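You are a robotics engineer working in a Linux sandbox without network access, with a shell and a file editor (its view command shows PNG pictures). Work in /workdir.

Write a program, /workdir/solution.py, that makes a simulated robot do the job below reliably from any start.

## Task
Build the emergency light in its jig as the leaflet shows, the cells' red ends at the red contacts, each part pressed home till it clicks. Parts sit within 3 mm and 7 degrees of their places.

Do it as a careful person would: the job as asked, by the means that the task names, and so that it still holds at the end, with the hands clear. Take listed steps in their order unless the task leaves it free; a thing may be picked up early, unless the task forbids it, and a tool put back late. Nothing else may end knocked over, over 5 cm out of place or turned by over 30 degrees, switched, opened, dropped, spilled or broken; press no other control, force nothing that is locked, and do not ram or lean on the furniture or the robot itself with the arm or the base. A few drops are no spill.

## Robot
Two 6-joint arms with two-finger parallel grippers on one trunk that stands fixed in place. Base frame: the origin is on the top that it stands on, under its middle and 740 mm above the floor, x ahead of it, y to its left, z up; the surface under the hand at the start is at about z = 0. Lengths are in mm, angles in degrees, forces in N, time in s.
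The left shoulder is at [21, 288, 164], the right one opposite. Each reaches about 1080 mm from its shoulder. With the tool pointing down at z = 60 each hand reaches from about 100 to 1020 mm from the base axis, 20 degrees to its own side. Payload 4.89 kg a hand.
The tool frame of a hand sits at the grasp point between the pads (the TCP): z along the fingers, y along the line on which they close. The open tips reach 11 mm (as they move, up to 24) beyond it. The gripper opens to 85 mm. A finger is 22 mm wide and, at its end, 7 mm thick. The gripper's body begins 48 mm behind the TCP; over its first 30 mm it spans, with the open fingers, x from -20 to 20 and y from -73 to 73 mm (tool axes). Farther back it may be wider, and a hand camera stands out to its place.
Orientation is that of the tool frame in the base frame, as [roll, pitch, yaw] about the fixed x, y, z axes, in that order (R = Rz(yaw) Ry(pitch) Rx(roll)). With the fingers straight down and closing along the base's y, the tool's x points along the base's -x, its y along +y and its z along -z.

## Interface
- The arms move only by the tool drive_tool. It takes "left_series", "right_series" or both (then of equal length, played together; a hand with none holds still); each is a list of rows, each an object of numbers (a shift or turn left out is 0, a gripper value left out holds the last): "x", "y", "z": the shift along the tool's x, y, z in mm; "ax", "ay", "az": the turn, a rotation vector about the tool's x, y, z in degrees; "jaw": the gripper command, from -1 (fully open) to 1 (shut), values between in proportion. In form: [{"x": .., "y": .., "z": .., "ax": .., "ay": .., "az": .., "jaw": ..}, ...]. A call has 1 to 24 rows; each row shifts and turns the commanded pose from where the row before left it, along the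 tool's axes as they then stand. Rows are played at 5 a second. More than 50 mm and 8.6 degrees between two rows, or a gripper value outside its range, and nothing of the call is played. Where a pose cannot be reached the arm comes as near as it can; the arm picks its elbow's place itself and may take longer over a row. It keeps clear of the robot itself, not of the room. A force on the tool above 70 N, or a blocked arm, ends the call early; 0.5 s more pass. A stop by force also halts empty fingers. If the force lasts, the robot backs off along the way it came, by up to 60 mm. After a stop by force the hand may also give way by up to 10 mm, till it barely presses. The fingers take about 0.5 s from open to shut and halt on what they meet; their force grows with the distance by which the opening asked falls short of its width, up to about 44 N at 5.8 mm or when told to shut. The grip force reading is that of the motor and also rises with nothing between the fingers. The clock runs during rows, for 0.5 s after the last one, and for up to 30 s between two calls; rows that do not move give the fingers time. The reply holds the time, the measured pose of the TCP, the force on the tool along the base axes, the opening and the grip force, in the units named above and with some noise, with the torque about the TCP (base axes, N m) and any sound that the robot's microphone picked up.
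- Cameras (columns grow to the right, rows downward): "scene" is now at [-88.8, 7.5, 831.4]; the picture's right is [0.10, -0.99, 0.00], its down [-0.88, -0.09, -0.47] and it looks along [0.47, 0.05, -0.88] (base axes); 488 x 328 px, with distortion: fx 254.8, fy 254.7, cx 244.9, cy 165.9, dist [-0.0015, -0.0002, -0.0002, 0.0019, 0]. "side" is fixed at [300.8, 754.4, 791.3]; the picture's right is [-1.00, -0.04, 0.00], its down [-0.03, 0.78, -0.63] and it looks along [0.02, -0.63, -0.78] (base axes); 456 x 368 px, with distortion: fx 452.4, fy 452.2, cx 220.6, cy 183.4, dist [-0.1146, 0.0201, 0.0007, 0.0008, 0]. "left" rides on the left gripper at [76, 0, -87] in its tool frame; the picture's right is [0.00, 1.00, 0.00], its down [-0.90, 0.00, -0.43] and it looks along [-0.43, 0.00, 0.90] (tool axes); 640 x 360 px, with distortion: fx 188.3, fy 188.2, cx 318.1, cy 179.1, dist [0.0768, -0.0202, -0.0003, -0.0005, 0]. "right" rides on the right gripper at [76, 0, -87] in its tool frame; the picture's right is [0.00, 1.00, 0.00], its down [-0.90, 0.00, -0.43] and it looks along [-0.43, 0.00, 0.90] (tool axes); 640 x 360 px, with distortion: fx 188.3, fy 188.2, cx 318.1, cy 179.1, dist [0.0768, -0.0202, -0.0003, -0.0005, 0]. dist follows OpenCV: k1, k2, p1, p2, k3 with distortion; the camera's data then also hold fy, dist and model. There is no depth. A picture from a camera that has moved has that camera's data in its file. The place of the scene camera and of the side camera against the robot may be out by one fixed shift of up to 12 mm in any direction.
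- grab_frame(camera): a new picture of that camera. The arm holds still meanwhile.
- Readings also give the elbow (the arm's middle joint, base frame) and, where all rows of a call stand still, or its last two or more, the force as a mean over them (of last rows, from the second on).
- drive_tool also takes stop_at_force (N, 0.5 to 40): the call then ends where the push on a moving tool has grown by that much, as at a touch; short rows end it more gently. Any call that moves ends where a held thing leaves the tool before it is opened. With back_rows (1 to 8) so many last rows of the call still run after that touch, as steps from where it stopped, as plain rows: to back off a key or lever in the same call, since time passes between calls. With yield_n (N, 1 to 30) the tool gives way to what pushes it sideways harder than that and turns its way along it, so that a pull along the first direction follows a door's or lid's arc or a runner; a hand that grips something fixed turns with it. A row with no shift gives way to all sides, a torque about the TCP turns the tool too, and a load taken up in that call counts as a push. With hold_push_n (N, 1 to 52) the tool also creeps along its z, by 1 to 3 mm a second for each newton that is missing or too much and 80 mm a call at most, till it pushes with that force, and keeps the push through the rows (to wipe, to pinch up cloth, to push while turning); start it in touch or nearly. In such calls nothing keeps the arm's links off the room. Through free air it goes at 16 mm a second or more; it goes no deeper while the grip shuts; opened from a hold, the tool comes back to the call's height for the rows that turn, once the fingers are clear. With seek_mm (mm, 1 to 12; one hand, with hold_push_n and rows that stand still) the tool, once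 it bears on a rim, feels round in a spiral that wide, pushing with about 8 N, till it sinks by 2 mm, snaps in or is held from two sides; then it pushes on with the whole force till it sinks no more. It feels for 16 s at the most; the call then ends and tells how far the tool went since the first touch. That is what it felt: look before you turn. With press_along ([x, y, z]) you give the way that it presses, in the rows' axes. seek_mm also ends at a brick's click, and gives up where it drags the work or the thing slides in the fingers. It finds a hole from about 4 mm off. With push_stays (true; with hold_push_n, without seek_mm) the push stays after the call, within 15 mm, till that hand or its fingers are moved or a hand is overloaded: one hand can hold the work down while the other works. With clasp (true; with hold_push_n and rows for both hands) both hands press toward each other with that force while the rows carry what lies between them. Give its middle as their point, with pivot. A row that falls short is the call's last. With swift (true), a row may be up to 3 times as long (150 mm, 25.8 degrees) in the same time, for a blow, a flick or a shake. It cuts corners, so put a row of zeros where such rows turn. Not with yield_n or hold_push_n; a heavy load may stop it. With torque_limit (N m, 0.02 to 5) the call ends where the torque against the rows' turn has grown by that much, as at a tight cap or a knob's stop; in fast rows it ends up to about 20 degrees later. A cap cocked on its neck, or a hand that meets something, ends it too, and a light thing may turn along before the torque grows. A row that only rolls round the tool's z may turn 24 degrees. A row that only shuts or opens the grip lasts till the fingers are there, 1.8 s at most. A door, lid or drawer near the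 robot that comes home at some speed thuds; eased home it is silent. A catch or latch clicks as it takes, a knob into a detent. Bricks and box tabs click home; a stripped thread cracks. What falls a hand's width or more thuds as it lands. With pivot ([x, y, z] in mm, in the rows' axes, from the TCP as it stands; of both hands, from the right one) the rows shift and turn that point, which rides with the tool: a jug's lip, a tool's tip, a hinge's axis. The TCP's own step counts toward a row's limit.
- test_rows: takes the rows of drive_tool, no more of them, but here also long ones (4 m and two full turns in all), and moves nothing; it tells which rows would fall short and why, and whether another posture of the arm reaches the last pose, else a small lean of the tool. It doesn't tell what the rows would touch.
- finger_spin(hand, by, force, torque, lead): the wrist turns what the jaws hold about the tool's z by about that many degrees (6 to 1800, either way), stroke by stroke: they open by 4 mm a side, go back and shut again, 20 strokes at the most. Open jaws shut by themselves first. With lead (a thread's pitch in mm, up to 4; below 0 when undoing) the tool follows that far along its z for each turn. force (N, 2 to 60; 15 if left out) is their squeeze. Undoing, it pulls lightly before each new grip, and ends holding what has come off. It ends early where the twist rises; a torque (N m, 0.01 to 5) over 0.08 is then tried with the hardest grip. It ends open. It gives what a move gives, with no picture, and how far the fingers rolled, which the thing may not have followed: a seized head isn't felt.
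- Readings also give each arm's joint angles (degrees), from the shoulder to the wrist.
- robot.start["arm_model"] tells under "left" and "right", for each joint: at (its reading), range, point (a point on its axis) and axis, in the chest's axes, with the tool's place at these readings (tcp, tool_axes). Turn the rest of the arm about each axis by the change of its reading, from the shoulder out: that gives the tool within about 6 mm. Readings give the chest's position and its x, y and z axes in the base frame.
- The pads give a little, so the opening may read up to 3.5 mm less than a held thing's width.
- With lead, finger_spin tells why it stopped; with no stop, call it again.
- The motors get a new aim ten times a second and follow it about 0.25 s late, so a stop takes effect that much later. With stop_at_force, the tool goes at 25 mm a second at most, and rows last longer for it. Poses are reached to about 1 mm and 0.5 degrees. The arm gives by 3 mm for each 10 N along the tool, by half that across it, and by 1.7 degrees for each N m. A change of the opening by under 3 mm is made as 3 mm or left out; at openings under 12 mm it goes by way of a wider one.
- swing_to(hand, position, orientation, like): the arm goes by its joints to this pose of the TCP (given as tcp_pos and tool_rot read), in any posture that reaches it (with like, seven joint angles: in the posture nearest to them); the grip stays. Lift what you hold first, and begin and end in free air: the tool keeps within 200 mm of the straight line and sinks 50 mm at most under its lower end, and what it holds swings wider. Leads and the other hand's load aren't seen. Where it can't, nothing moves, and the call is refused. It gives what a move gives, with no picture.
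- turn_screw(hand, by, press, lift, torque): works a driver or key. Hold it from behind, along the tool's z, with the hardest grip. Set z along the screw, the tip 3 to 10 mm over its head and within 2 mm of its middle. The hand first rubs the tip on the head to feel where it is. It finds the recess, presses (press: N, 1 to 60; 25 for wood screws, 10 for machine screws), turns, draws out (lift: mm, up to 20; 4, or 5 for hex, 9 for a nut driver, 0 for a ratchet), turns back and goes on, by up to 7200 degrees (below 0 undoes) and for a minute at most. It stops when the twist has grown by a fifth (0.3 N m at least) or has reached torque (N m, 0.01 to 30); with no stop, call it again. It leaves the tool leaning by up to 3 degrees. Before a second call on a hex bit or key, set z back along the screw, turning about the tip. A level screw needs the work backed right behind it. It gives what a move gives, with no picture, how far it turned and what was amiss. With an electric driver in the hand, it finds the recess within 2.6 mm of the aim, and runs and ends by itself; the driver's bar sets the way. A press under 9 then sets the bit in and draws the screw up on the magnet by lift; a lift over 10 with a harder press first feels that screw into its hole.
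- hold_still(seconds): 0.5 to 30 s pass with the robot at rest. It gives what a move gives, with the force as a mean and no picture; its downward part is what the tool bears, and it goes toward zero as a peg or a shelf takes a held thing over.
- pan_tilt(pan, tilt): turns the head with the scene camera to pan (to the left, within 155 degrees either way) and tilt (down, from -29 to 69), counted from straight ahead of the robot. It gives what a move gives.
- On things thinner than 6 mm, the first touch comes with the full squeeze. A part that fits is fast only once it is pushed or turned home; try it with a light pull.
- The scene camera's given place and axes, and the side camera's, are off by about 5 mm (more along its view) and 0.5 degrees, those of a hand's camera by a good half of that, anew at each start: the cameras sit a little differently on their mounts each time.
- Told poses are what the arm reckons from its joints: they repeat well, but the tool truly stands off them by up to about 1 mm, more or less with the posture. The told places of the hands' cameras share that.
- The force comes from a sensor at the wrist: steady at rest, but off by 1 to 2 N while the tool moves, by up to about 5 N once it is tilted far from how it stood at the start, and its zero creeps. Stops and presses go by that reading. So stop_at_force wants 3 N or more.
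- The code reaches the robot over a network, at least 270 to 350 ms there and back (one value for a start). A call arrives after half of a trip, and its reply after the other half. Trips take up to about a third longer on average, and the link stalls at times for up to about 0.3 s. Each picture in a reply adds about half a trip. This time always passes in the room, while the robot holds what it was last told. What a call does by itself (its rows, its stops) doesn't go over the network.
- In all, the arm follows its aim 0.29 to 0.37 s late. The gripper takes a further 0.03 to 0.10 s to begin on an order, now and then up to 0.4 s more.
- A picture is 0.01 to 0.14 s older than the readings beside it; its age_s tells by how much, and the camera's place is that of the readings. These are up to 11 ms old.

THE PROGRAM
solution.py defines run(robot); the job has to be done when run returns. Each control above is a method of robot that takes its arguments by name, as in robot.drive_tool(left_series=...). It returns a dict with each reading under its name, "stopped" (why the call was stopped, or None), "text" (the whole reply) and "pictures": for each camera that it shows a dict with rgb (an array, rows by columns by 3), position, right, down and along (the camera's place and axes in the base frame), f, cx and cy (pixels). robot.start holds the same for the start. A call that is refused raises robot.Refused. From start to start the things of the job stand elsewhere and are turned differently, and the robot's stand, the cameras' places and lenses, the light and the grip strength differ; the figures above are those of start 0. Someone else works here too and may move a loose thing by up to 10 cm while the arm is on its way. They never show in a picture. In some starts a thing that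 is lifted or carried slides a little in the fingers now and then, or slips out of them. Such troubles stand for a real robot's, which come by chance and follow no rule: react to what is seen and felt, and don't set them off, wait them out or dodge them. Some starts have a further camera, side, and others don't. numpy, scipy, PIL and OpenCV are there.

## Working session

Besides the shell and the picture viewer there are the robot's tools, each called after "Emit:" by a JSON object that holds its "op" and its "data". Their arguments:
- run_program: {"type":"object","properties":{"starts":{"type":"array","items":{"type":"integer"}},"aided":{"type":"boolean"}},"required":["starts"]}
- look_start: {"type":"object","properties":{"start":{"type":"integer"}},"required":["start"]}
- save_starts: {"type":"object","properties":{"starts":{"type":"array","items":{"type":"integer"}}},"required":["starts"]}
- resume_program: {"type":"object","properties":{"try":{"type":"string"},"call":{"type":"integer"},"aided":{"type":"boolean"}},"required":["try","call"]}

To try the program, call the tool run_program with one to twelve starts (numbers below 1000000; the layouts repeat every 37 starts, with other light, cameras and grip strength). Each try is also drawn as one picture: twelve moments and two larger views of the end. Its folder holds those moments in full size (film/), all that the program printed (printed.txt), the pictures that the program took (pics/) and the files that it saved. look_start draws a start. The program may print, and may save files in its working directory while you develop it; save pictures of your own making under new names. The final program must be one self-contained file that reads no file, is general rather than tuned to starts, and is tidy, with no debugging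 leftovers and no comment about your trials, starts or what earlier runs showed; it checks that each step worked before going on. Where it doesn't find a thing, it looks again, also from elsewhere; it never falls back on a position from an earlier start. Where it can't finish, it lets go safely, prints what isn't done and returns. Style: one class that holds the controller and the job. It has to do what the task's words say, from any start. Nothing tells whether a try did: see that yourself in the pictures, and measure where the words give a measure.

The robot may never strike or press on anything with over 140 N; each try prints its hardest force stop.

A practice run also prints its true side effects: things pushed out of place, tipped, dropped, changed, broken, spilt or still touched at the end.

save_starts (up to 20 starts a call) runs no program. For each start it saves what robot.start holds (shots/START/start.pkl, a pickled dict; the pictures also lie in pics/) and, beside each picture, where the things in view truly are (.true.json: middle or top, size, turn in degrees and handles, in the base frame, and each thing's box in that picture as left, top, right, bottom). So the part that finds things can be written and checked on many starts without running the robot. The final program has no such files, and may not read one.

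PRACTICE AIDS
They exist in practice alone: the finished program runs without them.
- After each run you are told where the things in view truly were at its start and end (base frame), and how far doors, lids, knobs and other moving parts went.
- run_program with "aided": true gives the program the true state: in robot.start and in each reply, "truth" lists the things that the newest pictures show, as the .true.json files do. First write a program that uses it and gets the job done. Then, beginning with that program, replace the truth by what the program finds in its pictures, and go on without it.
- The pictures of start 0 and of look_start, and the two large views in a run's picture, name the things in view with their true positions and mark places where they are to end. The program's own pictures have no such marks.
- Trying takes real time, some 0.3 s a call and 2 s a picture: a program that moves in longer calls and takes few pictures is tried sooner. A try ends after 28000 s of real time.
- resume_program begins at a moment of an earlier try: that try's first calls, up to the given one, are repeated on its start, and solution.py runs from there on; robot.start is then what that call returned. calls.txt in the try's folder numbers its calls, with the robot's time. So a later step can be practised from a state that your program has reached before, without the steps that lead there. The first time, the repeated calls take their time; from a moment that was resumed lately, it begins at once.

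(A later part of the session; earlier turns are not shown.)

```bash
cd /workdir/dev; wc -l src/*; cat build.sh; cat src/a_head* src/b_kinds* src/b_models*
```

```text
   79 src/a_head.py
   84 src/b_kinds.py
   74 src/b_models.py
  219 src/c_motion.py
  191 src/d_find.py
  169 src/d_vision.py
  165 src/e_plan.py
  252 src/e_watch.py
  265 src/f_job.py
 1498 total
#!/bin/bash
cd /workdir/dev
{ cat src/a_head.py; echo; cat src/b_models.py; echo; echo; cat src/b_kinds.py; echo; echo; cat src/c_motion.py src/d_vision.py src/d_find.py src/e_plan.py src/e_watch.py src/f_job.py
  if [ "$1" = aided ]; then cat aided.py run_aided.py; elif [ "$1" = drops ]; then echo "SEED, CHANCE = ${2:-0}, ${3:-dict()}"; cat aided.py run_drops.py; else printf '\n\ndef run(robot):\n    Job(robot).run()\n'; fi; } > ../solution.py
python3 -m py_compile ../solution.py && wc -l ../solution.py
"""Builds the emergency light in its jig, following the leaflet.

The hand cameras find every thing by fitting a small solid model of it. Each part is then carried to
its seat by whichever hand can do so, if need be by way of a free spot on the bench, and is pressed
till it clicks. Lengths are in mm and angles in degrees; poses are 4 x 4 matrices in the base frame.
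"""
import itertools
from types import SimpleNamespace as Record

import cv2
import numpy as np
from scipy.spatial import ConvexHull
from scipy.spatial.transform import Rotation

HANDS = ('left', 'right')
OTHER = {'left': 'right', 'right': 'left'}
SIDE = {'left': -1, 'right': 1}
UPPER_ARM, FOREARM, OFFSET, WRIST, FLANGE = 425., 392., 134., 100., 242.
UP = np.array([0., 0., 1.])
STILL = {'x': 0.}
HEADROOM = 32.
STIFFNESS = 2.6
ATTEMPTS = 9
TILTS = (0, 20, -20, 38, -38, 55, -50)
inv, norm = np.linalg.inv, np.linalg.norm


def pose(x=0., y=0., z=0., yaw=0., pitch=0., roll=0.):
    T = np.eye(4)
    T[:3, :3] = Rotation.from_euler('xyz', [roll, pitch, yaw], degrees=True).as_matrix()
    T[:3, 3] = x, y, z
    return T


def screw(motion):
    """The pose for a shift followed by a rotation vector in radians."""
    T = pose(*motion[:3])
    T[:3, :3] = Rotation.from_rotvec(motion[3:]).as_matrix()
    return T


def apply(T, points):
    return np.asarray(points) @ T[:3, :3].T + T[:3, 3]


def shifted(T, by):
    T = T.copy()
    T[:3, 3] += by
    return T


def tip_reach(width):
    """How far the fingertips stand beyond the TCP at this opening."""
    return 24 - 57.15 * (1 - np.sqrt(1 - (width / 114.3 - .087) ** 2))


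def grasp(tips, yaw, width, tilt=0.):
    """The tool pose with the fingertips at a point. At yaw 0 they close along y; tilt raises the camera."""
    return pose(*tips, yaw, tilt) @ DOWN @ pose(z=-tip_reach(width))


def hand_spheres(width):
    """Spheres (x, y, z, radius) in the tool frame round fingers, linkage and camera, with their margins."""
    tip, half = tip_reach(width), width / 2
    finger = [(x, half + 3.5, tip - z, 4.7) for x in (-7.5, -3.75, 0, 3.75, 7.5) for z in (4.7, 8)]
    finger += [(x, half + 6.5, tip - z, 7.7) for x in (-5, 0, 5) for z in (14, 23, 32)]
    finger += [(x, half + y, tip - 47, 14) for x in (-8, 8) for y in (9, 21)]
    finger += [(0, half / 2 + 42, -42, 18), (0, 52 + half / 5, -62, 19), (0, half / 2 + 12, -50, 22)]
    finger = np.array(finger)
    return np.vstack([finger, finger * [1, -1, 1, 1], [(82, 0, -99, 29), (55, 0, -100, 19)]])


DOWN = pose(pitch=180)
LENS, SIGHT = np.array([76., 0., -87.]), np.array([-.24, 0., .97])
MAST = np.array([(0, 0, 10, 54), (0, 0, 45, 54), (0, 0, 80, 42), (52, 0, 108, 32), (22, 0, 108, 34), (-20, 0, 108, 36),
                 (-65, 0, 108, 36), (-45, 0, 190, 62), (-55, 0, 260, 55)]
                + [(.14 * (120 - z), 0, z, 30) for z in range(150, 860, 40)], float)
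PARK = {'left': pose(420, 400, 430) @ DOWN, 'right': pose(400, -286, 430) @ DOWN}

# Each part is described as it sits in the housing, about the middle of its bounding box: x points away
# from the robot, y to the left, z up.
SOLIDS = {
    'grommet': [block(BLACK, (0, y, 0), (20, 3, 19)) for y in (-4.5, 4.5)] + [block(BLACK, (0, 0, 2), (12, 6, 15))],
    'board': [block(DARK_GREEN, (0, 0, -8.5), (44, 50, 2)), block(YELLOW, (0, 0, 1), (24.5, 20, 17)), block(BLACK, (0, 0, 1.1), (8, 20.2, 17.2))]
    + [drum(GREY, (15 * k, -18 * k, 0), [(3, 2), (3, 3)]) for k in (-1, 1)],
    'fuse': [block(RED, (0, 0, 4), (26, 12, 14)), block(WHITE, (0, 0, -7), (20, 2, 8))],
    'terminal': [block(ORANGE, (0, 0, 0), (40, 16, 18))] + [drum(WHITE, (x, 0, 9), [(3.3, -1), (3.3, .2)]) for x in (-13, 0, 13)]
    + [block(BLACK, (x, 0, -1.3), (6, 16.3, 6)) for x in (-13, 0, 13)],
    'cell': [drum(GREEN, (0, 0, 0), [(6.9, -25), (6.9, 15.2)], 0), drum(RED, (0, 0, 0), [(6.9, 15.2), (6.9, 23.5)], 0),
             drum(GREY, (0, 0, 0), [(5.8, -25.2), (5.8, -24)], 0)],
    'strip': [block(WHITE, (0, 0, -3.5), (46, 290, 2))] + [block(WHITE, (x, 0, 0), (2, 290, 9)) for x in (-22, 22)]
    + [drum(YELLOW, (0, y, 0), [(5.5, -2.5), (5.5, 3)]) for y in (-70, 70)],
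    'cap': [drum(GREEN, (0, 0, 0), [(6.5, -6.5), (6.5, 3), (4, 6.5)])],
    'dome': [drum(WHITE, (0, 0, 0), [(15, -7), (15, 1), (13, 3.8), (9, 6), (3, 7)]), drum(BLACK, (0, 0, 0), [(8.3, -7.1), (8.3, -6.6)])],
    'cover': [block(GREY, (x, 0, -12), (12, 320, 2)) for x in (-31, 31)] + [block(GREY, (0, y, -12), (74, 11, 2)) for y in (-154.5, 154.5)],
    'rest': [block(GREY, (0, 0, -3.5), (40, 124, 5))],
    'stand': [block(GREY, (0, 0, -4.5), (44, 36, 3))],
}


def part(name, count, size, grip=((0, 0, 0), 0, 0), rests=(), tumbles=(), span=180, turns=(0, 180), handle=None, across=(0, 1, 2),
         hover=25., mouth=0., caught=0., push=None, force=36., clicks=True):
    """What there is to know about one kind of thing.

    grip     the grasp that fits it: fingertips, closing direction, width and tilt
    rests    the poses in which it lies ready to be taken
    tumbles  pitch and roll of the other ways in which it can land after a fall
    span     the turn on the bench after which it looks the same again from above
    turns    the turns about its own z that leave it the same
    handle   middle and size of the block that the fingers may take, along the axes in `across`
    hover    the height over its seat to which it is carried
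    mouth    the height over its seat under which it has entered its guides
    caught   the height under which the guides hold it without the fingers
    push     where the shut fingertips press it
    force    how hard it may be pushed while it is still held
    """
    size, tumbles = np.array(size, float), [pose(pitch=pitch, roll=roll) for pitch, roll in tumbles]
    return name, Record(shape=model(SOLIDS[name], max(1.5, size.max() / 80)), count=count, size=size, long=size[1] > 200,
                        grip=grasp(*grip), width=grip[2], rests=rests or [pose(z=size[2] / 2)], span=span, turns=turns,
                        tumbles=[shifted(T, UP * (abs(T[2, :3]) @ size) / 2) for T in tumbles],
                        handle=np.array(handle or ((0, 0, 0), size), float), across=across, hover=hover, mouth=mouth,
                        caught=caught, push=push or [(0, 0, size[2] / 2)], force=force, clicks=clicks)


ROUND = tuple(range(0, 360, 30))
KINDS = dict([
    part('strip', 1, (46, 290, 9), ((0, 0, -3), 90, 46), tumbles=[(0, 17), (0, -17)], mouth=5, caught=1.5,
         push=[(0, 110, -2.5), (0, -110, -2.5)], force=12., clicks=False),
    part('cover', 1, (74, 320, 34), ((0, 0, -4.5), 90, 56), tumbles=[(0, 22), (0, -22)], handle=((0, 0, 5.5), (56, 300, 23)),
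         hover=38., mouth=3, caught=2.2),
    part('board', 1, (44, 50, 19), ((0, 0, -2.5), 90, 24.5), tumbles=[(0, 180), (0, 131), (120, 0)],
         handle=((0, 0, 2.75), (24.5, 20, 13.5)), across=(0,), mouth=3, caught=2.5),
    part('cell', 3, (50, 14, 14), ((0, 0, -5), 0, 14), [pose(z=7), pose(z=13)], span=360, turns=(0,), across=(1,), mouth=8.5, caught=7),
    part('terminal', 1, (40, 16, 18), ((0, 0, -1), 0, 16), tumbles=[(0, 90), (0, 180), (90, 0)], mouth=3, caught=2.5),
    part('fuse', 1, (26, 12, 22), ((0, 4.2, 2), -90, 26, -33), [pose(z=6, roll=90)], [(0, 0), (0, 180), (90, 0)], span=360,
         mouth=9.5, caught=6.5, force=26.),
    part('dome', 2, (30, 30, 14), ((0, 0, -5.5), 0, 30), tumbles=[(90, 0), (0, 180)], span=0, turns=ROUND, mouth=3.2, caught=2.5),
    part('rest', 1, (40, 124, 12)),
    part('stand', 1, (44, 36, 12)),
    part('grommet', 2, (20, 12, 19), ((0, 4.2, 1.5), -90, 20, -33), [pose(z=6, roll=90)], [(0, 0), (0, 180), (90, 0)], span=90,
         hover=28., mouth=12, caught=12, force=0),
    part('cap', 1, (13, 13, 13), ((0, 0, -2.5), 0, 13), tumbles=[(90, 0), (0, 180)], span=0, turns=ROUND, mouth=3.5, caught=2.5),
])
HOUSING = ([block(WHITE, (0, 0, 1.75), (74, 320, 3.5)), block(BLACK, (0, 72, 8), (28, 10.5, 9.4))]
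           + [block(WHITE, (x, 0, 12), (2.5, 320, 24)) for x in (-35.75, 35.75)]
           + [block(WHITE, (x, y, 12), (30.5, 2.5, 24)) for x in (-21.75, 21.75) for y in (-158.75, 158.75)]
           + [block(WHITE, (0, y, 4.5), (14, 2.5, 9)) for y in (-158.75, 158.75)]
           + [block(BLACK, (x, y, 6), (5, 20, 5)) for x in (-17, 17) for y in (-35, -67, -99)]
           + [block(RED, (27.2, y, 13), (2, 10, 12)) for y in (-35, -67, -99)])
SHELL = model([block(WHITE, (0, 0, 12), (74, 320, 24))], 20.)
LEAFLET = model([(WHITE, np.array([(x, y, z) for y in (-210., 210.) for x, z in ((-96, 0), (96, 265), (96, 262), (-93, 0))]))], 5.)
STEPS = [('grommet', (0, 158.75, 14.5)), ('grommet', (0, -158.75, 14.5)),
         ('board', (0, 22, 16.5)), ('fuse', (0, 72, 15.5)), ('terminal', (0, 106, 13)),
         ('cell', (0, -35, 15)), ('cell', (0, -67, 15)), ('cell', (0, -99, 15)),
         ('strip', (0, 0, 36.5)),
         ('cap', (0, 0, 40.5)), ('dome', (0, 70, 41)), ('dome', (0, -70, 41)),
         ('cover', (0, 0, 37))]
POST_BOXES = [(pose(0, y, 20.5), (12, 12, 41)) for y in (-135, 135)]
HOUSING_BOXES = [(pose(z=12), (74, 320, 24))] + POST_BOXES
JIG_BOXES = [(pose(x, y, 7.5), (28, 36, 15)) for x in (-37, 37) for y in (-160, 160)]
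LEAFLET_BOXES = [(pose(24, 0, 115, pitch=-54), (330, 424, 60)), (pose(50, 0, 90), (96, 424, 180))]
WALLS = [(pose(490), (200, 4000, 4000)), (pose(0, -700), (4000, 200, 4000))]
UNSEEN = (pose(900), (1000, 4000, 560))
# Colours are told apart in pictures that are balanced so that the mat has the colour MAT everywhere.
MAT = np.array([.56, .79, 1.], np.float32)
RED, ORANGE, YELLOW, GREEN, DARK_GREEN, WHITE, GREY, BLACK = range(8)
PALETTE = np.array([(1.38, .58, .57), (1.68, 1.14, .66), (1.63, 1.48, .62), (.58, 1.3, .8), (.39, .6, .45), (1.65, 1.75, 1.8),
                    (1.1, 1.2, 1.27), (.49, .53, .56)], np.float32)
LIGHTER = np.array([.75, .75, .8, .75, .8, .55, .55, .55], np.float32)[:, None]
DARKER = np.array([.75, .75, .8, .75, .8, .55, .55, 1.], np.float32)[:, None]
CONTRAST = np.array([.2, .3, .25, .15, .15, .2, .15, .1])
BLOOM = .4


def likeness(rgb):
    """How like each colour of the palette pixels look: 1 for that colour, 0 for the mat or anything as far from it."""
    def apart(colour):
        logs = np.log(np.maximum(colour, 0) + np.float32(.1))[..., None, :] - np.log(PALETTE + np.float32(.1))
        level = logs.mean(-1, keepdims=True)
        return norm(logs - np.where(level > 0, LIGHTER, DARKER) * level, axis=-1)

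    return np.maximum(1 - apart(rgb) / apart(MAT), 0)


def block(colour, middle, size):
    return colour, np.array(list(itertools.product((-.5, .5), repeat=3))) * size + middle


def placed(T, solids):
    return [(colour, apply(T, corners)) for colour, corners in solids]


def drum(colour, middle, rings, axis=2):
    """A solid of revolution about an axis, from (radius, place along the axis) of each of its rings."""
    angles = np.radians(np.arange(0, 360, 18))
    points = [(r * np.cos(a), r * np.sin(a), h) for r, h in rings for a in angles]
    return colour, np.roll(points, axis + 1, axis=1) + middle


def model(solids, spacing=1.5):
    """A thing made of coloured convex solids: their face planes and points spaced along their edges."""
    planes, starts, samples = [], [], []
    for index, (colour, corners) in enumerate(solids):
        hull = ConvexHull(corners)
        faces, face_of = np.unique(hull.equations.round(5) + 0., axis=0, return_inverse=True)
        starts.append(len(planes))
        planes += list(faces)
        for i, neighbours in enumerate(hull.neighbors):
            for j in neighbours[face_of[neighbours] > face_of[i]]:
                a, b = corners[np.intersect1d(hull.simplices[i], hull.simplices[j])]
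                count = max(1, round(norm(b - a) / spacing))
                samples += [np.r_[a + (b - a) * (k + .5) / count, (b - a) / count, index, starts[-1] + face_of[[i, j]]] for k in range(count)]
    samples = np.array(samples)
    return Record(solids=solids, planes=np.array(planes), starts=starts, colours=np.array([colour for colour, _ in solids]),
                  middles=np.array([corners.mean(0) for _, corners in solids]), points=samples[:, :3], steps=samples[:, 3:6],
                  solid=samples[:, 6].astype(int), faces=samples[:, 7:].astype(int))


def pierce(shape, eye, points):
    """For rays from the eye through points, where they enter each solid of a model: 1 at the point, infinite if they miss."""
    height = shape.planes[:, :3] @ eye + shape.planes[:, 3]
    slope = (points - eye) @ shape.planes[:, :3].T
    cross = -height / np.where(abs(slope) < 1e-9, 1e-9, slope)
    enter = np.maximum.reduceat(np.where(slope <= -1e-9, cross, -np.inf), shape.starts, axis=-1)
    leave = np.minimum.reduceat(np.where(slope > -1e-9, cross, np.inf), shape.starts, axis=-1)
    return np.where((enter < leave) & (leave > 0), enter, np.inf)


def gripper_solids(width):
    """Convex solids in the tool frame that hold what the hand's own camera sees of the gripper."""
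    tip, half = tip_reach(width), width / 2
    finger = [(x, half + y, tip - z) for x in (-12, 12) for y, z in ((-1, 1), (8, 1), (15, 9), (19, 40), (-1, 40))]
    linkage = [(x * k, y, z) for k in (-1, 1) for x, y, z in ((14, half, tip - 38), (14, half + 33, tip - 40), (21, 72, -62), (21, 3, -55))]
    palm = [(x, y, z) for x in (-21, 21) for y in (-40, 40) for z in (-48, -70)]
    return [np.array(corners) * (1, side, 1) for corners in (finger, linkage) for side in (-1, 1)] + [np.array(palm, float)]
```

```bash
cd /workdir/dev; cat src/c_motion* src/e_plan*
```

```text
class Job:
    """The controller of the two arms and their cameras, and the assembly that it carries out."""

    class Setback(Exception):
        """A step went wrong in a way that a new look and a new attempt may put right."""

    def __init__(self, robot):
        self.robot = robot
        self.reading = robot.start
        chest = np.array(robot.start['chest position'])
        self.base = {hand: chest + robot.start['arm_model'][hand]['point'][0] for hand in HANDS}
        self.things = []
        self.housing = self.leaflet = None
        self.assembly = model(HOUSING, 2.5)
        self.surveyed = False
        self.disturbed = set()
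        self.mirages = []
        self.load = None
        self.clicked = False
        self.mount = {hand: np.eye(4) for hand in HANDS}
        self.calibrations = {hand: [] for hand in HANDS}
        self.cast = {}

    # ---- The arms ----

    def tcp(self, hand):
        return pose(*self.reading[hand + '_tcp_pos'], *self.reading[hand + '_tool_rot'][::-1])

    def width(self, hand):
        return self.reading[hand + '_gripper_width']

    def posture(self, hand, T):
        """Heading of the arm, radius of the wrist, height of the TCP and the three wrist angles."""
        wrist = T[:3, 3] - FLANGE * T[:3, 2] - self.base[hand]
        radius = np.sqrt(max(wrist[0] ** 2 + wrist[1] ** 2 - OFFSET ** 2, 1.))
        heading = np.degrees(np.arctan2(wrist[1], wrist[0]) - np.arctan2(SIDE[hand] * OFFSET, radius))
        angles = Rotation.from_matrix((pose(yaw=-heading) @ T @ DOWN)[:3, :3]).as_euler('YXZ', degrees=True)
        return np.r_[(heading + 180) % 360 - 180, radius, T[2, 3], angles]

    def links(self, hand, postures):
        """For each posture: the tool pose, spheres round the arm's links and whether the joints allow it."""
        S = np.atleast_2d(postures)
        heading, pitch = np.radians(S[:, 0]), np.radians(S[:, 3])
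        out = np.c_[np.cos(heading), np.sin(heading), 0 * heading]
        across = SIDE[hand] * np.cross(UP, out)
        turn = Rotation.from_rotvec(np.outer(heading, UP)) * Rotation.from_euler('YXZ', S[:, 3:], degrees=True)
        T = np.tile(np.eye(4), (len(S), 1, 1))
        T[:, :3, :3] = turn.as_matrix() @ DOWN[:3, :3]
        shoulder, along = self.base[hand] + 0 * out, T[:, :3, 2]
        height = S[:, 2] - FLANGE * along[:, 2] - shoulder[:, 2]
        a, b = S[:, 1] - WRIST * np.cos(pitch), height + WRIST * np.sin(pitch)
        span = np.hypot(a, b)
        rise = np.arctan2(b, a) + np.arccos(np.clip((UPPER_ARM ** 2 + span ** 2 - FOREARM ** 2) / (2 * UPPER_ARM * span), -1, 1))
        elbow = shoulder + UPPER_ARM * (out * np.cos(rise)[:, None] + np.outer(np.sin(rise), UP))
        wrist = shoulder + out * a[:, None] + np.outer(b, UP)
        centre = shoulder + out * S[:, 1:2] + np.outer(height, UP) + OFFSET * across
        T[:, :3, 3] = centre + FLANGE * along
        slope = np.degrees(np.arctan2(b - UPPER_ARM * np.sin(rise), a - UPPER_ARM * np.cos(rise)))
        bend = (90 - slope) % 360 - S[:, 3]
        allowed = ((abs(S[:, 0]) < 166) & (S[:, 1] > 60) & (span > 135) & (span < 795) & (rise < np.pi)
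                   & (bend > -62) & (bend < 268) & (abs(S[:, 4]) < 72) & (abs(S[:, 5]) < 170))
        spheres = [(shoulder + UP * z, r) for z, r in ((-150, 76), (-110, 68), (-70, 62), (-25, 62), (20, 62))]
        spheres += [(shoulder + across * d, 62) for d in (55, 105, 155)]
        spheres += [(shoulder + (elbow - shoulder) * t + across * 138, 53) for t in np.linspace(.12, .9, 8)]
        spheres += [(elbow + across * d, 58) for d in (20, 80, 145)]
        spheres += [(elbow + (wrist - elbow) * t + across * 7, 41) for t in np.linspace(.12, .92, 9)]
        spheres += [(wrist + across * d, 43) for d in (-12, 35, 85, 134)] + [((wrist + across * OFFSET + centre) / 2, 43)]
        spheres += [(centre + along * d, 43) for d in (-20, 20, 60, 95, 130, 158)]
        return T, np.stack([np.c_[p, np.full(len(S), r)] for p, r in spheres], 1), allowed

    def obstacles(self, without=(), housing=HOUSING_BOXES, floor=0.):
        """Everything that stands on the bench or round it, as boxes: inverse poses and half sizes."""
        boxes = [(thing.pose, KINDS[thing.name].size) for thing in self.things if not any(thing is t for t in without)]
        if self.housing is not None:
            boxes += [(self.housing @ T, size) for T, size in JIG_BOXES + housing]
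            boxes += [(shifted(T, self.housing[:3, 3]), size) for T, size in WALLS]
        if self.leaflet is not None:
            boxes += [(self.leaflet @ T, np.add(size, 16)) for T, size in LEAFLET_BOXES]
        else:
            boxes.append(UNSEEN)
        boxes.append((pose(z=floor - 100), (4000, 4000, 200)))
        return inv([T for T, _ in boxes]), np.array([size for _, size in boxes]) / 2

    @staticmethod
    def box_gaps(spheres, boxes):
        frames, halves = boxes
        local = np.einsum('bij,...j->...bi', frames[:, :3, :3], spheres[..., :3]) + frames[:, :3, 3]
        beyond = abs(local) - halves
        return norm(np.maximum(beyond, 0), axis=-1) + np.minimum(beyond.max(-1), 0) - spheres[..., 3:]

    def clearance(self, hand, postures, width, boxes, load=None, other=None):
        """For each posture, the room left over the safe distance: to the things, and to the robot itself."""
        def gap(a, b):
            return (norm(a[:, :, None, :3] - b[:, None, :, :3], axis=3) - a[:, :, None, 3] - b[:, None, :, 3]).min((1, 2))

        def carried(local):
            centres = np.einsum('nij,mj->nmi', T[:, :3, :3], local[:, :3]) + T[:, None, :3, 3]
            return np.concatenate([centres, np.tile(local[:, 3:], (len(T), 1, 1))], 2)

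        T, arm, allowed = self.links(hand, postures)
        idle = self.links(OTHER[hand], self.posture(OTHER[hand], self.tcp(OTHER[hand]) if other is None else other))
        idle = np.concatenate([idle[1], [[(*idle[0][0, :3, 3], 45)]]], 1)
        tool = carried(hand_spheres(width))
        moving = np.concatenate([arm[:, 5:], tool], 1)
        room = np.minimum(self.box_gaps(tool, boxes).min((1, 2)), self.box_gaps(arm[:, 5:], boxes).min((1, 2)) - 10)
        body = np.min([gap(moving[:, 23:], arm[:, :16]) - 16, gap(moving[:, 32:], arm[:, 19:28]), gap(moving, idle) - 22,
                       gap(moving, MAST[None]) * 4], axis=0)
        if load is not None:
            cargo = carried(load)
            room = np.minimum(room, self.box_gaps(cargo, boxes).min((1, 2)))
            body = np.min([body, 4 * gap(cargo, arm[:, :16]) + 20, 4 * gap(cargo, idle) + 20, 4 * gap(cargo, MAST[None]) + 20], axis=0)
        return np.where(allowed, room, -1e3), body

    def sweep(self, hand, a, b, step=45., turn=8.):
        """Postures from a to b, spaced so that each pair of them makes one row."""
        T = self.links(hand, np.linspace(a, b, 13))[0]
        length = 12 * norm(np.diff(T[:, :3, 3], axis=0), axis=1).max()
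        angle = 12 * np.degrees(Rotation.from_matrix(T[:-1, :3, :3].transpose(0, 2, 1) @ T[1:, :3, :3]).magnitude().max())
        return np.linspace(a, b, 1 + int(np.ceil(max(length / step, angle / turn, 1))))

    def routes(self, hand, start, goal, width, load=None, without=(), other=None):
        """Free ways between two tool poses, lowest first, each as the postures at its corners."""
        low, high = self.obstacles(without), self.obstacles(without, floor=HEADROOM)
        a, b = self.posture(hand, start), self.posture(hand, goal)
        room, body = self.clearance(hand, [a, b], width, low, load, other)
        if room[1] < -1 or body[1] < -1:
            return

        def free(u, v, boxes, need_room, need_body):
            gaps = self.clearance(hand, self.sweep(hand, u, v, 14., 5.), width, boxes, load, other)
            return gaps[0].min() >= need_room and gaps[1].min() >= need_body

        def lifted(i, height):
            end = (a, b)[i]
            need_body = min(body[i], 20) - 4
            for out, aside in ((0, 0), (110, 0), (0, -12), (60, -24)):
                corner = end + [aside * SIDE[hand], out, max(0., height - end[2]), 0, 0, 0]
                if free(corner, corner, high, 10, need_body) and free(end, corner, low, min(room[i], 1) - 1.5, need_body):
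                    return corner

        for height in min(a[2], b[2]) + np.array([0, 15, 30, 50, 75, 110, 170, 250, 340]):
            u, v = lifted(0, height), lifted(1, height)
            if u is None or v is None or height > 520:
                continue
            need_body = min(24, self.clearance(hand, [u, v], width, low, load, other)[1].min() - 4)
            top, middle = max(u[2], v[2]), (u + v) / 2
            for vias in ([], [np.r_[middle[0], 430, middle[2:]]], [np.r_[u[:3], v[3:]]], [np.r_[v[:3], u[3:]]],
                         [np.r_[u[0], 430, u[2:]], np.r_[v[0], 430, v[2:]]],
                         [np.r_[20 * SIDE[hand], 430, top, 0, 0, end[5]] for end in (u, v)]):
                corners = [u, *vias, v]
                if all(free(p, q, high, 9, need_body) for p, q in zip(corners, corners[1:])):
                    yield [a, *corners, b]
                    break

    @staticmethod
    def rows(poses):
        steps = [inv(a) @ b for a, b in zip(poses, poses[1:])]
        values = [np.r_[s[:3, 3], Rotation.from_matrix(s[:3, :3]).as_rotvec(degrees=True)] for s in steps]
        return [dict(zip(('x', 'y', 'z', 'ax', 'ay', 'az'), map(float, v))) for v in values]

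    @staticmethod
    def line(a, b, step):
        move, spin = b[:3, 3] - a[:3, 3], Rotation.from_matrix(a[:3, :3].T @ b[:3, :3]).as_rotvec()
        count = int(np.ceil(max(norm(move) / step, np.degrees(norm(spin)) / 7, 1)))
        poses = [shifted(a, move * i / count) for i in range(count + 1)]
        for i, T in enumerate(poses):
            T[:3, :3] = a[:3, :3] @ Rotation.from_rotvec(spin * i / count).as_matrix()
        return poses

    def drive(self, hand, rows, **options):
        """Plays the rows and tells whether they ran to their end."""
        for i in range(0, len(rows), 24):
            self.reading = self.robot.drive_tool(**{hand + '_series': rows[i:i + 24]}, **options)
            self.clicked |= any('heard' in line and 'snap' in line for line in self.reading['text'].splitlines())
            if self.reading['stopped'] or 'out of reach' in self.reading['text']:
                return False
        return True

    def move(self, hand, T, step=20., **options):
        return self.drive(hand, self.rows(self.line(self.tcp(hand), T, step)) + [STILL], **options)

    def grip(self, hand, width):
        self.drive(hand, [{'jaw': float(np.clip(1 - width / 42.5, -1, 1))}])
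        return self.width(hand)

    def in_reach(self, hand, poses):
        poses = [poses[i] for i in np.unique(np.linspace(0, len(poses) - 1, 25).round().astype(int))]
        try:
            return 'fall short' not in self.robot.test_rows(**{hand + '_series': self.rows(poses)})['text']
        except self.robot.Refused:
            return False

    def travel(self, hand, goal, opening=None, then=()):
        """Takes the hand through free air to a pose, if it can get there and on to the poses in `then`."""
        width = max(self.width(hand), opening or 0)
        load = self.load.spheres if self.load and self.load.hand == hand else None
        without = [self.load.thing] if self.load else []
        for corners in itertools.islice(self.routes(hand, self.tcp(hand), goal, width, load, without), 3):
            legs = [self.links(hand, self.sweep(hand, a, b))[0] for a, b in zip(corners, corners[1:]) if abs(a - b).max() > .3]
            if not self.in_reach(hand, [self.tcp(hand), *(T for leg in legs for T in leg[1:]), goal, *then]):
                continue
            rows = [row for leg in legs for row in self.rows(leg) + [STILL]] or [STILL]
            if opening is not None:
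                rows[0] = dict(rows[0], jaw=float(1 - opening / 42.5))
            if not self.drive(hand, rows):
                if 'blocked' in self.reading['text']:
                    wrist = apply(self.tcp(hand), (0, 0, -FLANGE)) * (1, 1, 0)
                    self.move(hand, shifted(self.tcp(hand), 40 * wrist / norm(wrist)), 5., stop_at_force=6.)
                raise self.Setback(f'the {hand} hand was stopped on its way')
            return True
        return False

    def parked(self, hand):
        return norm(self.tcp(hand)[:3, 3] - PARK[hand][:3, 3]) < 15

    def park(self, hand):
        if not self.parked(hand) and not self.travel(hand, PARK[hand]):
            raise self.Setback(f'the {hand} hand finds no way clear of the bench')

    # ---- Choosing grasps ----

    @staticmethod
    def outline(kind, T):
        """Small spheres over the faces of a part at pose T."""
        axes = [np.linspace(2 - s / 2, s / 2 - 2, int(min(s / 14 + 2, 14))) for s in kind.size[:2]]
        points = np.array(list(itertools.product(*axes, (2 - kind.size[2] / 2, kind.size[2] / 2 - 2))))
        return np.c_[apply(T, points), np.full(len(points), 2.)]

    @staticmethod
    def standoff(T):
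        """The pose from which the camera sees what the fingers will take at T."""
        return shifted(T @ pose(z=-34), UP * 8)

    @staticmethod
    def awkwardness(posture, body_gap):
        radius, roll = posture[1], abs(posture[5])
        return 4 * max(0., 26 - body_gap) + abs(radius - 420) / 15 + max(0., 240 - radius) + roll / 25 + max(0., roll - 155)

    def strain(self, hand, T, opening, boxes):
        """How awkward it is to bring the fingers to T and lift them again; None if they cannot."""
        poses = [T, self.line(T, self.standoff(T), 22.)[1], self.standoff(T), shifted(T, UP * 10)]
        postures = np.array([self.posture(hand, P) for P in poses])
        if not self.links(hand, postures)[2].all():
            return None
        room, body = self.clearance(hand, postures, opening, boxes, other=PARK[OTHER[hand]])
        if room.min() < 0 or body.min() < 0:
            return None
        return self.awkwardness(postures[0], body.min())

    def take_cost(self, hand, T, width, boxes):
        """The strain of a grasp at T and the widest opening that has room there, or None."""
        for spare, penalty in ((12, 0), (7, 12)):
            spheres = hand_spheres(width + spare)
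            spheres[:, :3] = apply(T, spheres[:, :3])
            cost = self.strain(hand, T, width + spare, boxes) if self.box_gaps(spheres, boxes).min() >= 0 else None
            if cost is not None:
                return cost + penalty, width + spare

    def beside(self, thing):
        """The obstacles to a grasp of this thing; for one that has fallen, the work is taken piece by piece."""
        if thing.flat:
            return self.obstacles([thing] + [t for t in self.things if t.name == 'rest' and thing.name == 'cell' and thing.pose[2, 3] > 10])
        pieces = [(pose(*(corners.min(0) + corners.max(0)) / 2), np.ptp(corners, axis=0)) for _, corners in self.assembly.solids]
        return self.obstacles([thing] + [t for t in self.things if t.seated], pieces + POST_BOXES)

    def seatings(self, thing, seat):
        """For each hand and each of the two fitting grasps, the easiest way to hold a part in its seat."""
        kind, ways = KINDS[thing.name], {}
        boxes = self.obstacles([t for t in self.things if t.seated or t is thing], [])
        for hand, flip, turn in itertools.product(HANDS, (0, 180), (0, 180)[:len(kind.turns)]):
            target = seat @ pose(yaw=turn)
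            cost = self.strain(hand, self.housing @ target @ pose(yaw=flip) @ kind.grip, kind.width + 8, boxes)
            if cost is not None and cost < ways.get((hand, flip), (np.inf,))[0]:
                ways[hand, flip] = cost, target
        return ways

    def fittings(self, name, at, boxes, seatings):
        """Plans that take a part from the pose `at` straight into its seat, easiest first."""
        kind, plans = KINDS[name], []
        for (hand, flip), (cost, target) in seatings.items():
            grip = pose(yaw=flip) @ kind.grip
            for turn in (t for t in kind.turns if t < 180):
                T = at @ pose(yaw=turn) @ grip
                take = self.take_cost(hand, T, kind.width, boxes) if T[2, 2] < -.4 else None
                if take:
                    plans.append(Record(hand=hand, turn=turn, grip=grip, width=kind.width, opening=take[1], target=target,
                                        final=True, cost=cost + take[0], key=(hand, flip, turn)))
        return sorted(plans, key=lambda plan: plan.cost)

    def pinches(self, thing, cramped):
        """Where the fingers can take a thing: a frame at their tips, the width and a penalty. Cramped places call for more ways."""
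        kind = KINDS[thing.name]
        (middle, size), across = kind.handle, kind.across
        if self.lean(kind, thing.pose) > 45:
            middle, size, across = np.zeros(3), kind.size, range(3)
        for turn, i in itertools.product([t for t in kind.turns if t < 180], range(3) if cramped else across):
            axes = (thing.pose @ pose(yaw=turn))[:3, :3].T
            slant = np.degrees(np.arcsin(np.clip(axes[i, 2], -1, 1)))
            if size[i] > 60 or abs(slant) > (46 if cramped else 25) or (kind.turns == ROUND and i != 0 and (i, turn) != (2, 0)):
                continue
            frame = pose(*apply(thing.pose, middle), np.degrees(np.arctan2(axes[i, 1], axes[i, 0])) - 90, 0, slant)
            steep = abs(axes @ frame[:3, 2])
            j, k = sorted({0, 1, 2} - {i}, key=lambda axis: steep[axis])
            depth = min(size[j] / max(steep[j], .01), size[k] / steep[k])
            slides = range(-120, 121, 40) if kind.long else np.arange(-15, 16, 3) if cramped else (0,)
            for slide, rise in itertools.product(slides, (1.8, 5, 8, 11, 14) if cramped else (1.8, 10)[:1 + (depth > 25)]):
                if abs(slide) < size[j] / 2 + 1 and rise < depth - 4:
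                    penalty = abs(slide) / (4 if kind.long else 1) + rise + abs(slant) / 2
                    yield shifted(frame @ pose(z=rise - depth / 2), axes[j] * slide), size[i], penalty

    def holds(self, thing):
        """Grasps not tried yet that can lift a thing from where it lies, easiest first."""
        boxes, holds = self.beside(thing), []
        for cramped in (False, True):
            for (frame, width, penalty), hand, spin, tilt in itertools.product(self.pinches(thing, cramped), HANDS, (0, 180), TILTS):
                lean = 11 * np.sin(np.radians(tilt))
                T = frame @ pose(yaw=spin) @ grasp((-lean, 0, abs(lean)), 0, width, tilt)
                key = hand, round(np.degrees(np.arctan2(T[1, 1], T[0, 1])) / 20), tilt, round(penalty / 5)
                take = key not in thing.failed and self.take_cost(hand, T, width, boxes)
                if take:
                    holds.append(Record(hand=hand, turn=0, grip=inv(thing.pose) @ T, width=width, opening=take[1], target=None,
                                        final=False, cost=take[0] + abs(tilt) / 3 + penalty, key=key))
            if holds:
                break
        return sorted(holds, key=lambda hold: hold.cost)

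    @staticmethod
    def lean(kind, T):
        """By how many degrees a part at pose T is tipped out of the way in which it should lie."""
        return np.degrees(np.arccos(np.clip(max(T[2, :3] @ (kind.rests[0] @ pose(yaw=turn))[2, :3] for turn in kind.turns[::len(kind.turns) // 2 or 1]), -1, 1)))

    def laid(self, kind, held, opening):
        """How to set down a part that lies in the hand as `held` says: how badly it will then lie, and its pose over the spot.

        One that cannot be turned far enough to drop back onto its base is stood squarely on its side, for a second go.
        """
        ways, spheres = [], hand_spheres(opening)
        for tilt in range(-48, 61, 2):
            tool = pose(pitch=tilt) @ DOWN
            T = tool @ held
            bottom, fingers = T[2, 3] - abs(T[2, :3]) @ kind.size / 2, (apply(tool, spheres[:, :3])[:, 2] - spheres[:, 3]).min() - .5
            lean = self.lean(kind, T)
            ways.append((min(lean + 110 * (lean > 45), 110 + 3 * abs(lean - 90)) + 4 * max(0., bottom - fingers) + abs(tilt) / 10,
                         shifted(T, -np.r_[T[:2, 3], min(bottom, fingers)])))
        return min(ways, key=lambda way: way[0])

    def free_spots(self, thing):
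        """Clear places on the bench to put a thing down, the handiest first."""
        spots = np.array([(x, y, 6, 0) for x in range(170, 600, 30) for y in range(-450, 481, 30)], float)
        room = self.box_gaps(spots, self.obstacles([thing]))[:, :-1].min(1)
        size = np.sort(KINDS[thing.name].size)
        cost = (norm(spots[:, :2] - thing.pose[:2, 3], axis=1) + norm(spots[:, :2] - self.housing[:2, 3], axis=1)
                - 5 * np.minimum(room, 75))
        return [spots[i, :2] for i in np.argsort(cost) if room[i] > size[1] / 2 + 22
                and all(norm(spots[i, :2] - self.base[hand][:2]) > 250 for hand in HANDS)]

    def transfers(self, thing, seatings):
        """Plans that put a part down in the clear, turned so that a fitting grasp is easy."""
        kind, boxes, holds = KINDS[thing.name], self.obstacles([thing]), self.holds(thing)[:8]
        for spot in self.free_spots(thing)[:120:2] if holds else ():
            plans = []
            for yaw in range(0, 360, 30):
                target = pose(*spot, 0, yaw) @ kind.rests[0]
                if self.box_gaps(self.outline(kind, target), boxes)[:, :-1].min() < 15:
                    continue
                onward = self.fittings(thing.name, target, boxes, seatings)[:1]
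                easy = onward and onward[0].cost < 36 and onward[0].opening > kind.width + 8
                for hold in holds if easy else ():
                    cost = self.strain(hold.hand, target @ hold.grip, hold.opening, boxes)
                    if cost is not None and cost < 50:
                        cost += hold.cost + onward[0].cost + 10 * (hold.hand != onward[0].hand)
                        plans.append(Record(**{**vars(hold), 'target': target, 'cost': cost}))
            yield from sorted(plans, key=lambda plan: plan.cost)

    def plans(self, thing, seat):
        """The ways to get a part on toward its seat, in the order of preference. Those without a target just set it aside."""
        kind = KINDS[thing.name]
        if thing.flat:
            seatings = self.seatings(thing, seat)
            direct = self.fittings(thing.name, thing.pose, self.beside(thing), seatings)
            yield from (plan for plan in direct if plan.cost < 60)
            yield from itertools.islice(self.transfers(thing, seatings), 12)
            yield from (plan for plan in direct if plan.cost >= 60)
        yield from sorted(self.holds(thing), key=lambda hold: hold.cost / 2 + self.laid(kind, inv(hold.grip), hold.width + 9)[0])
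```

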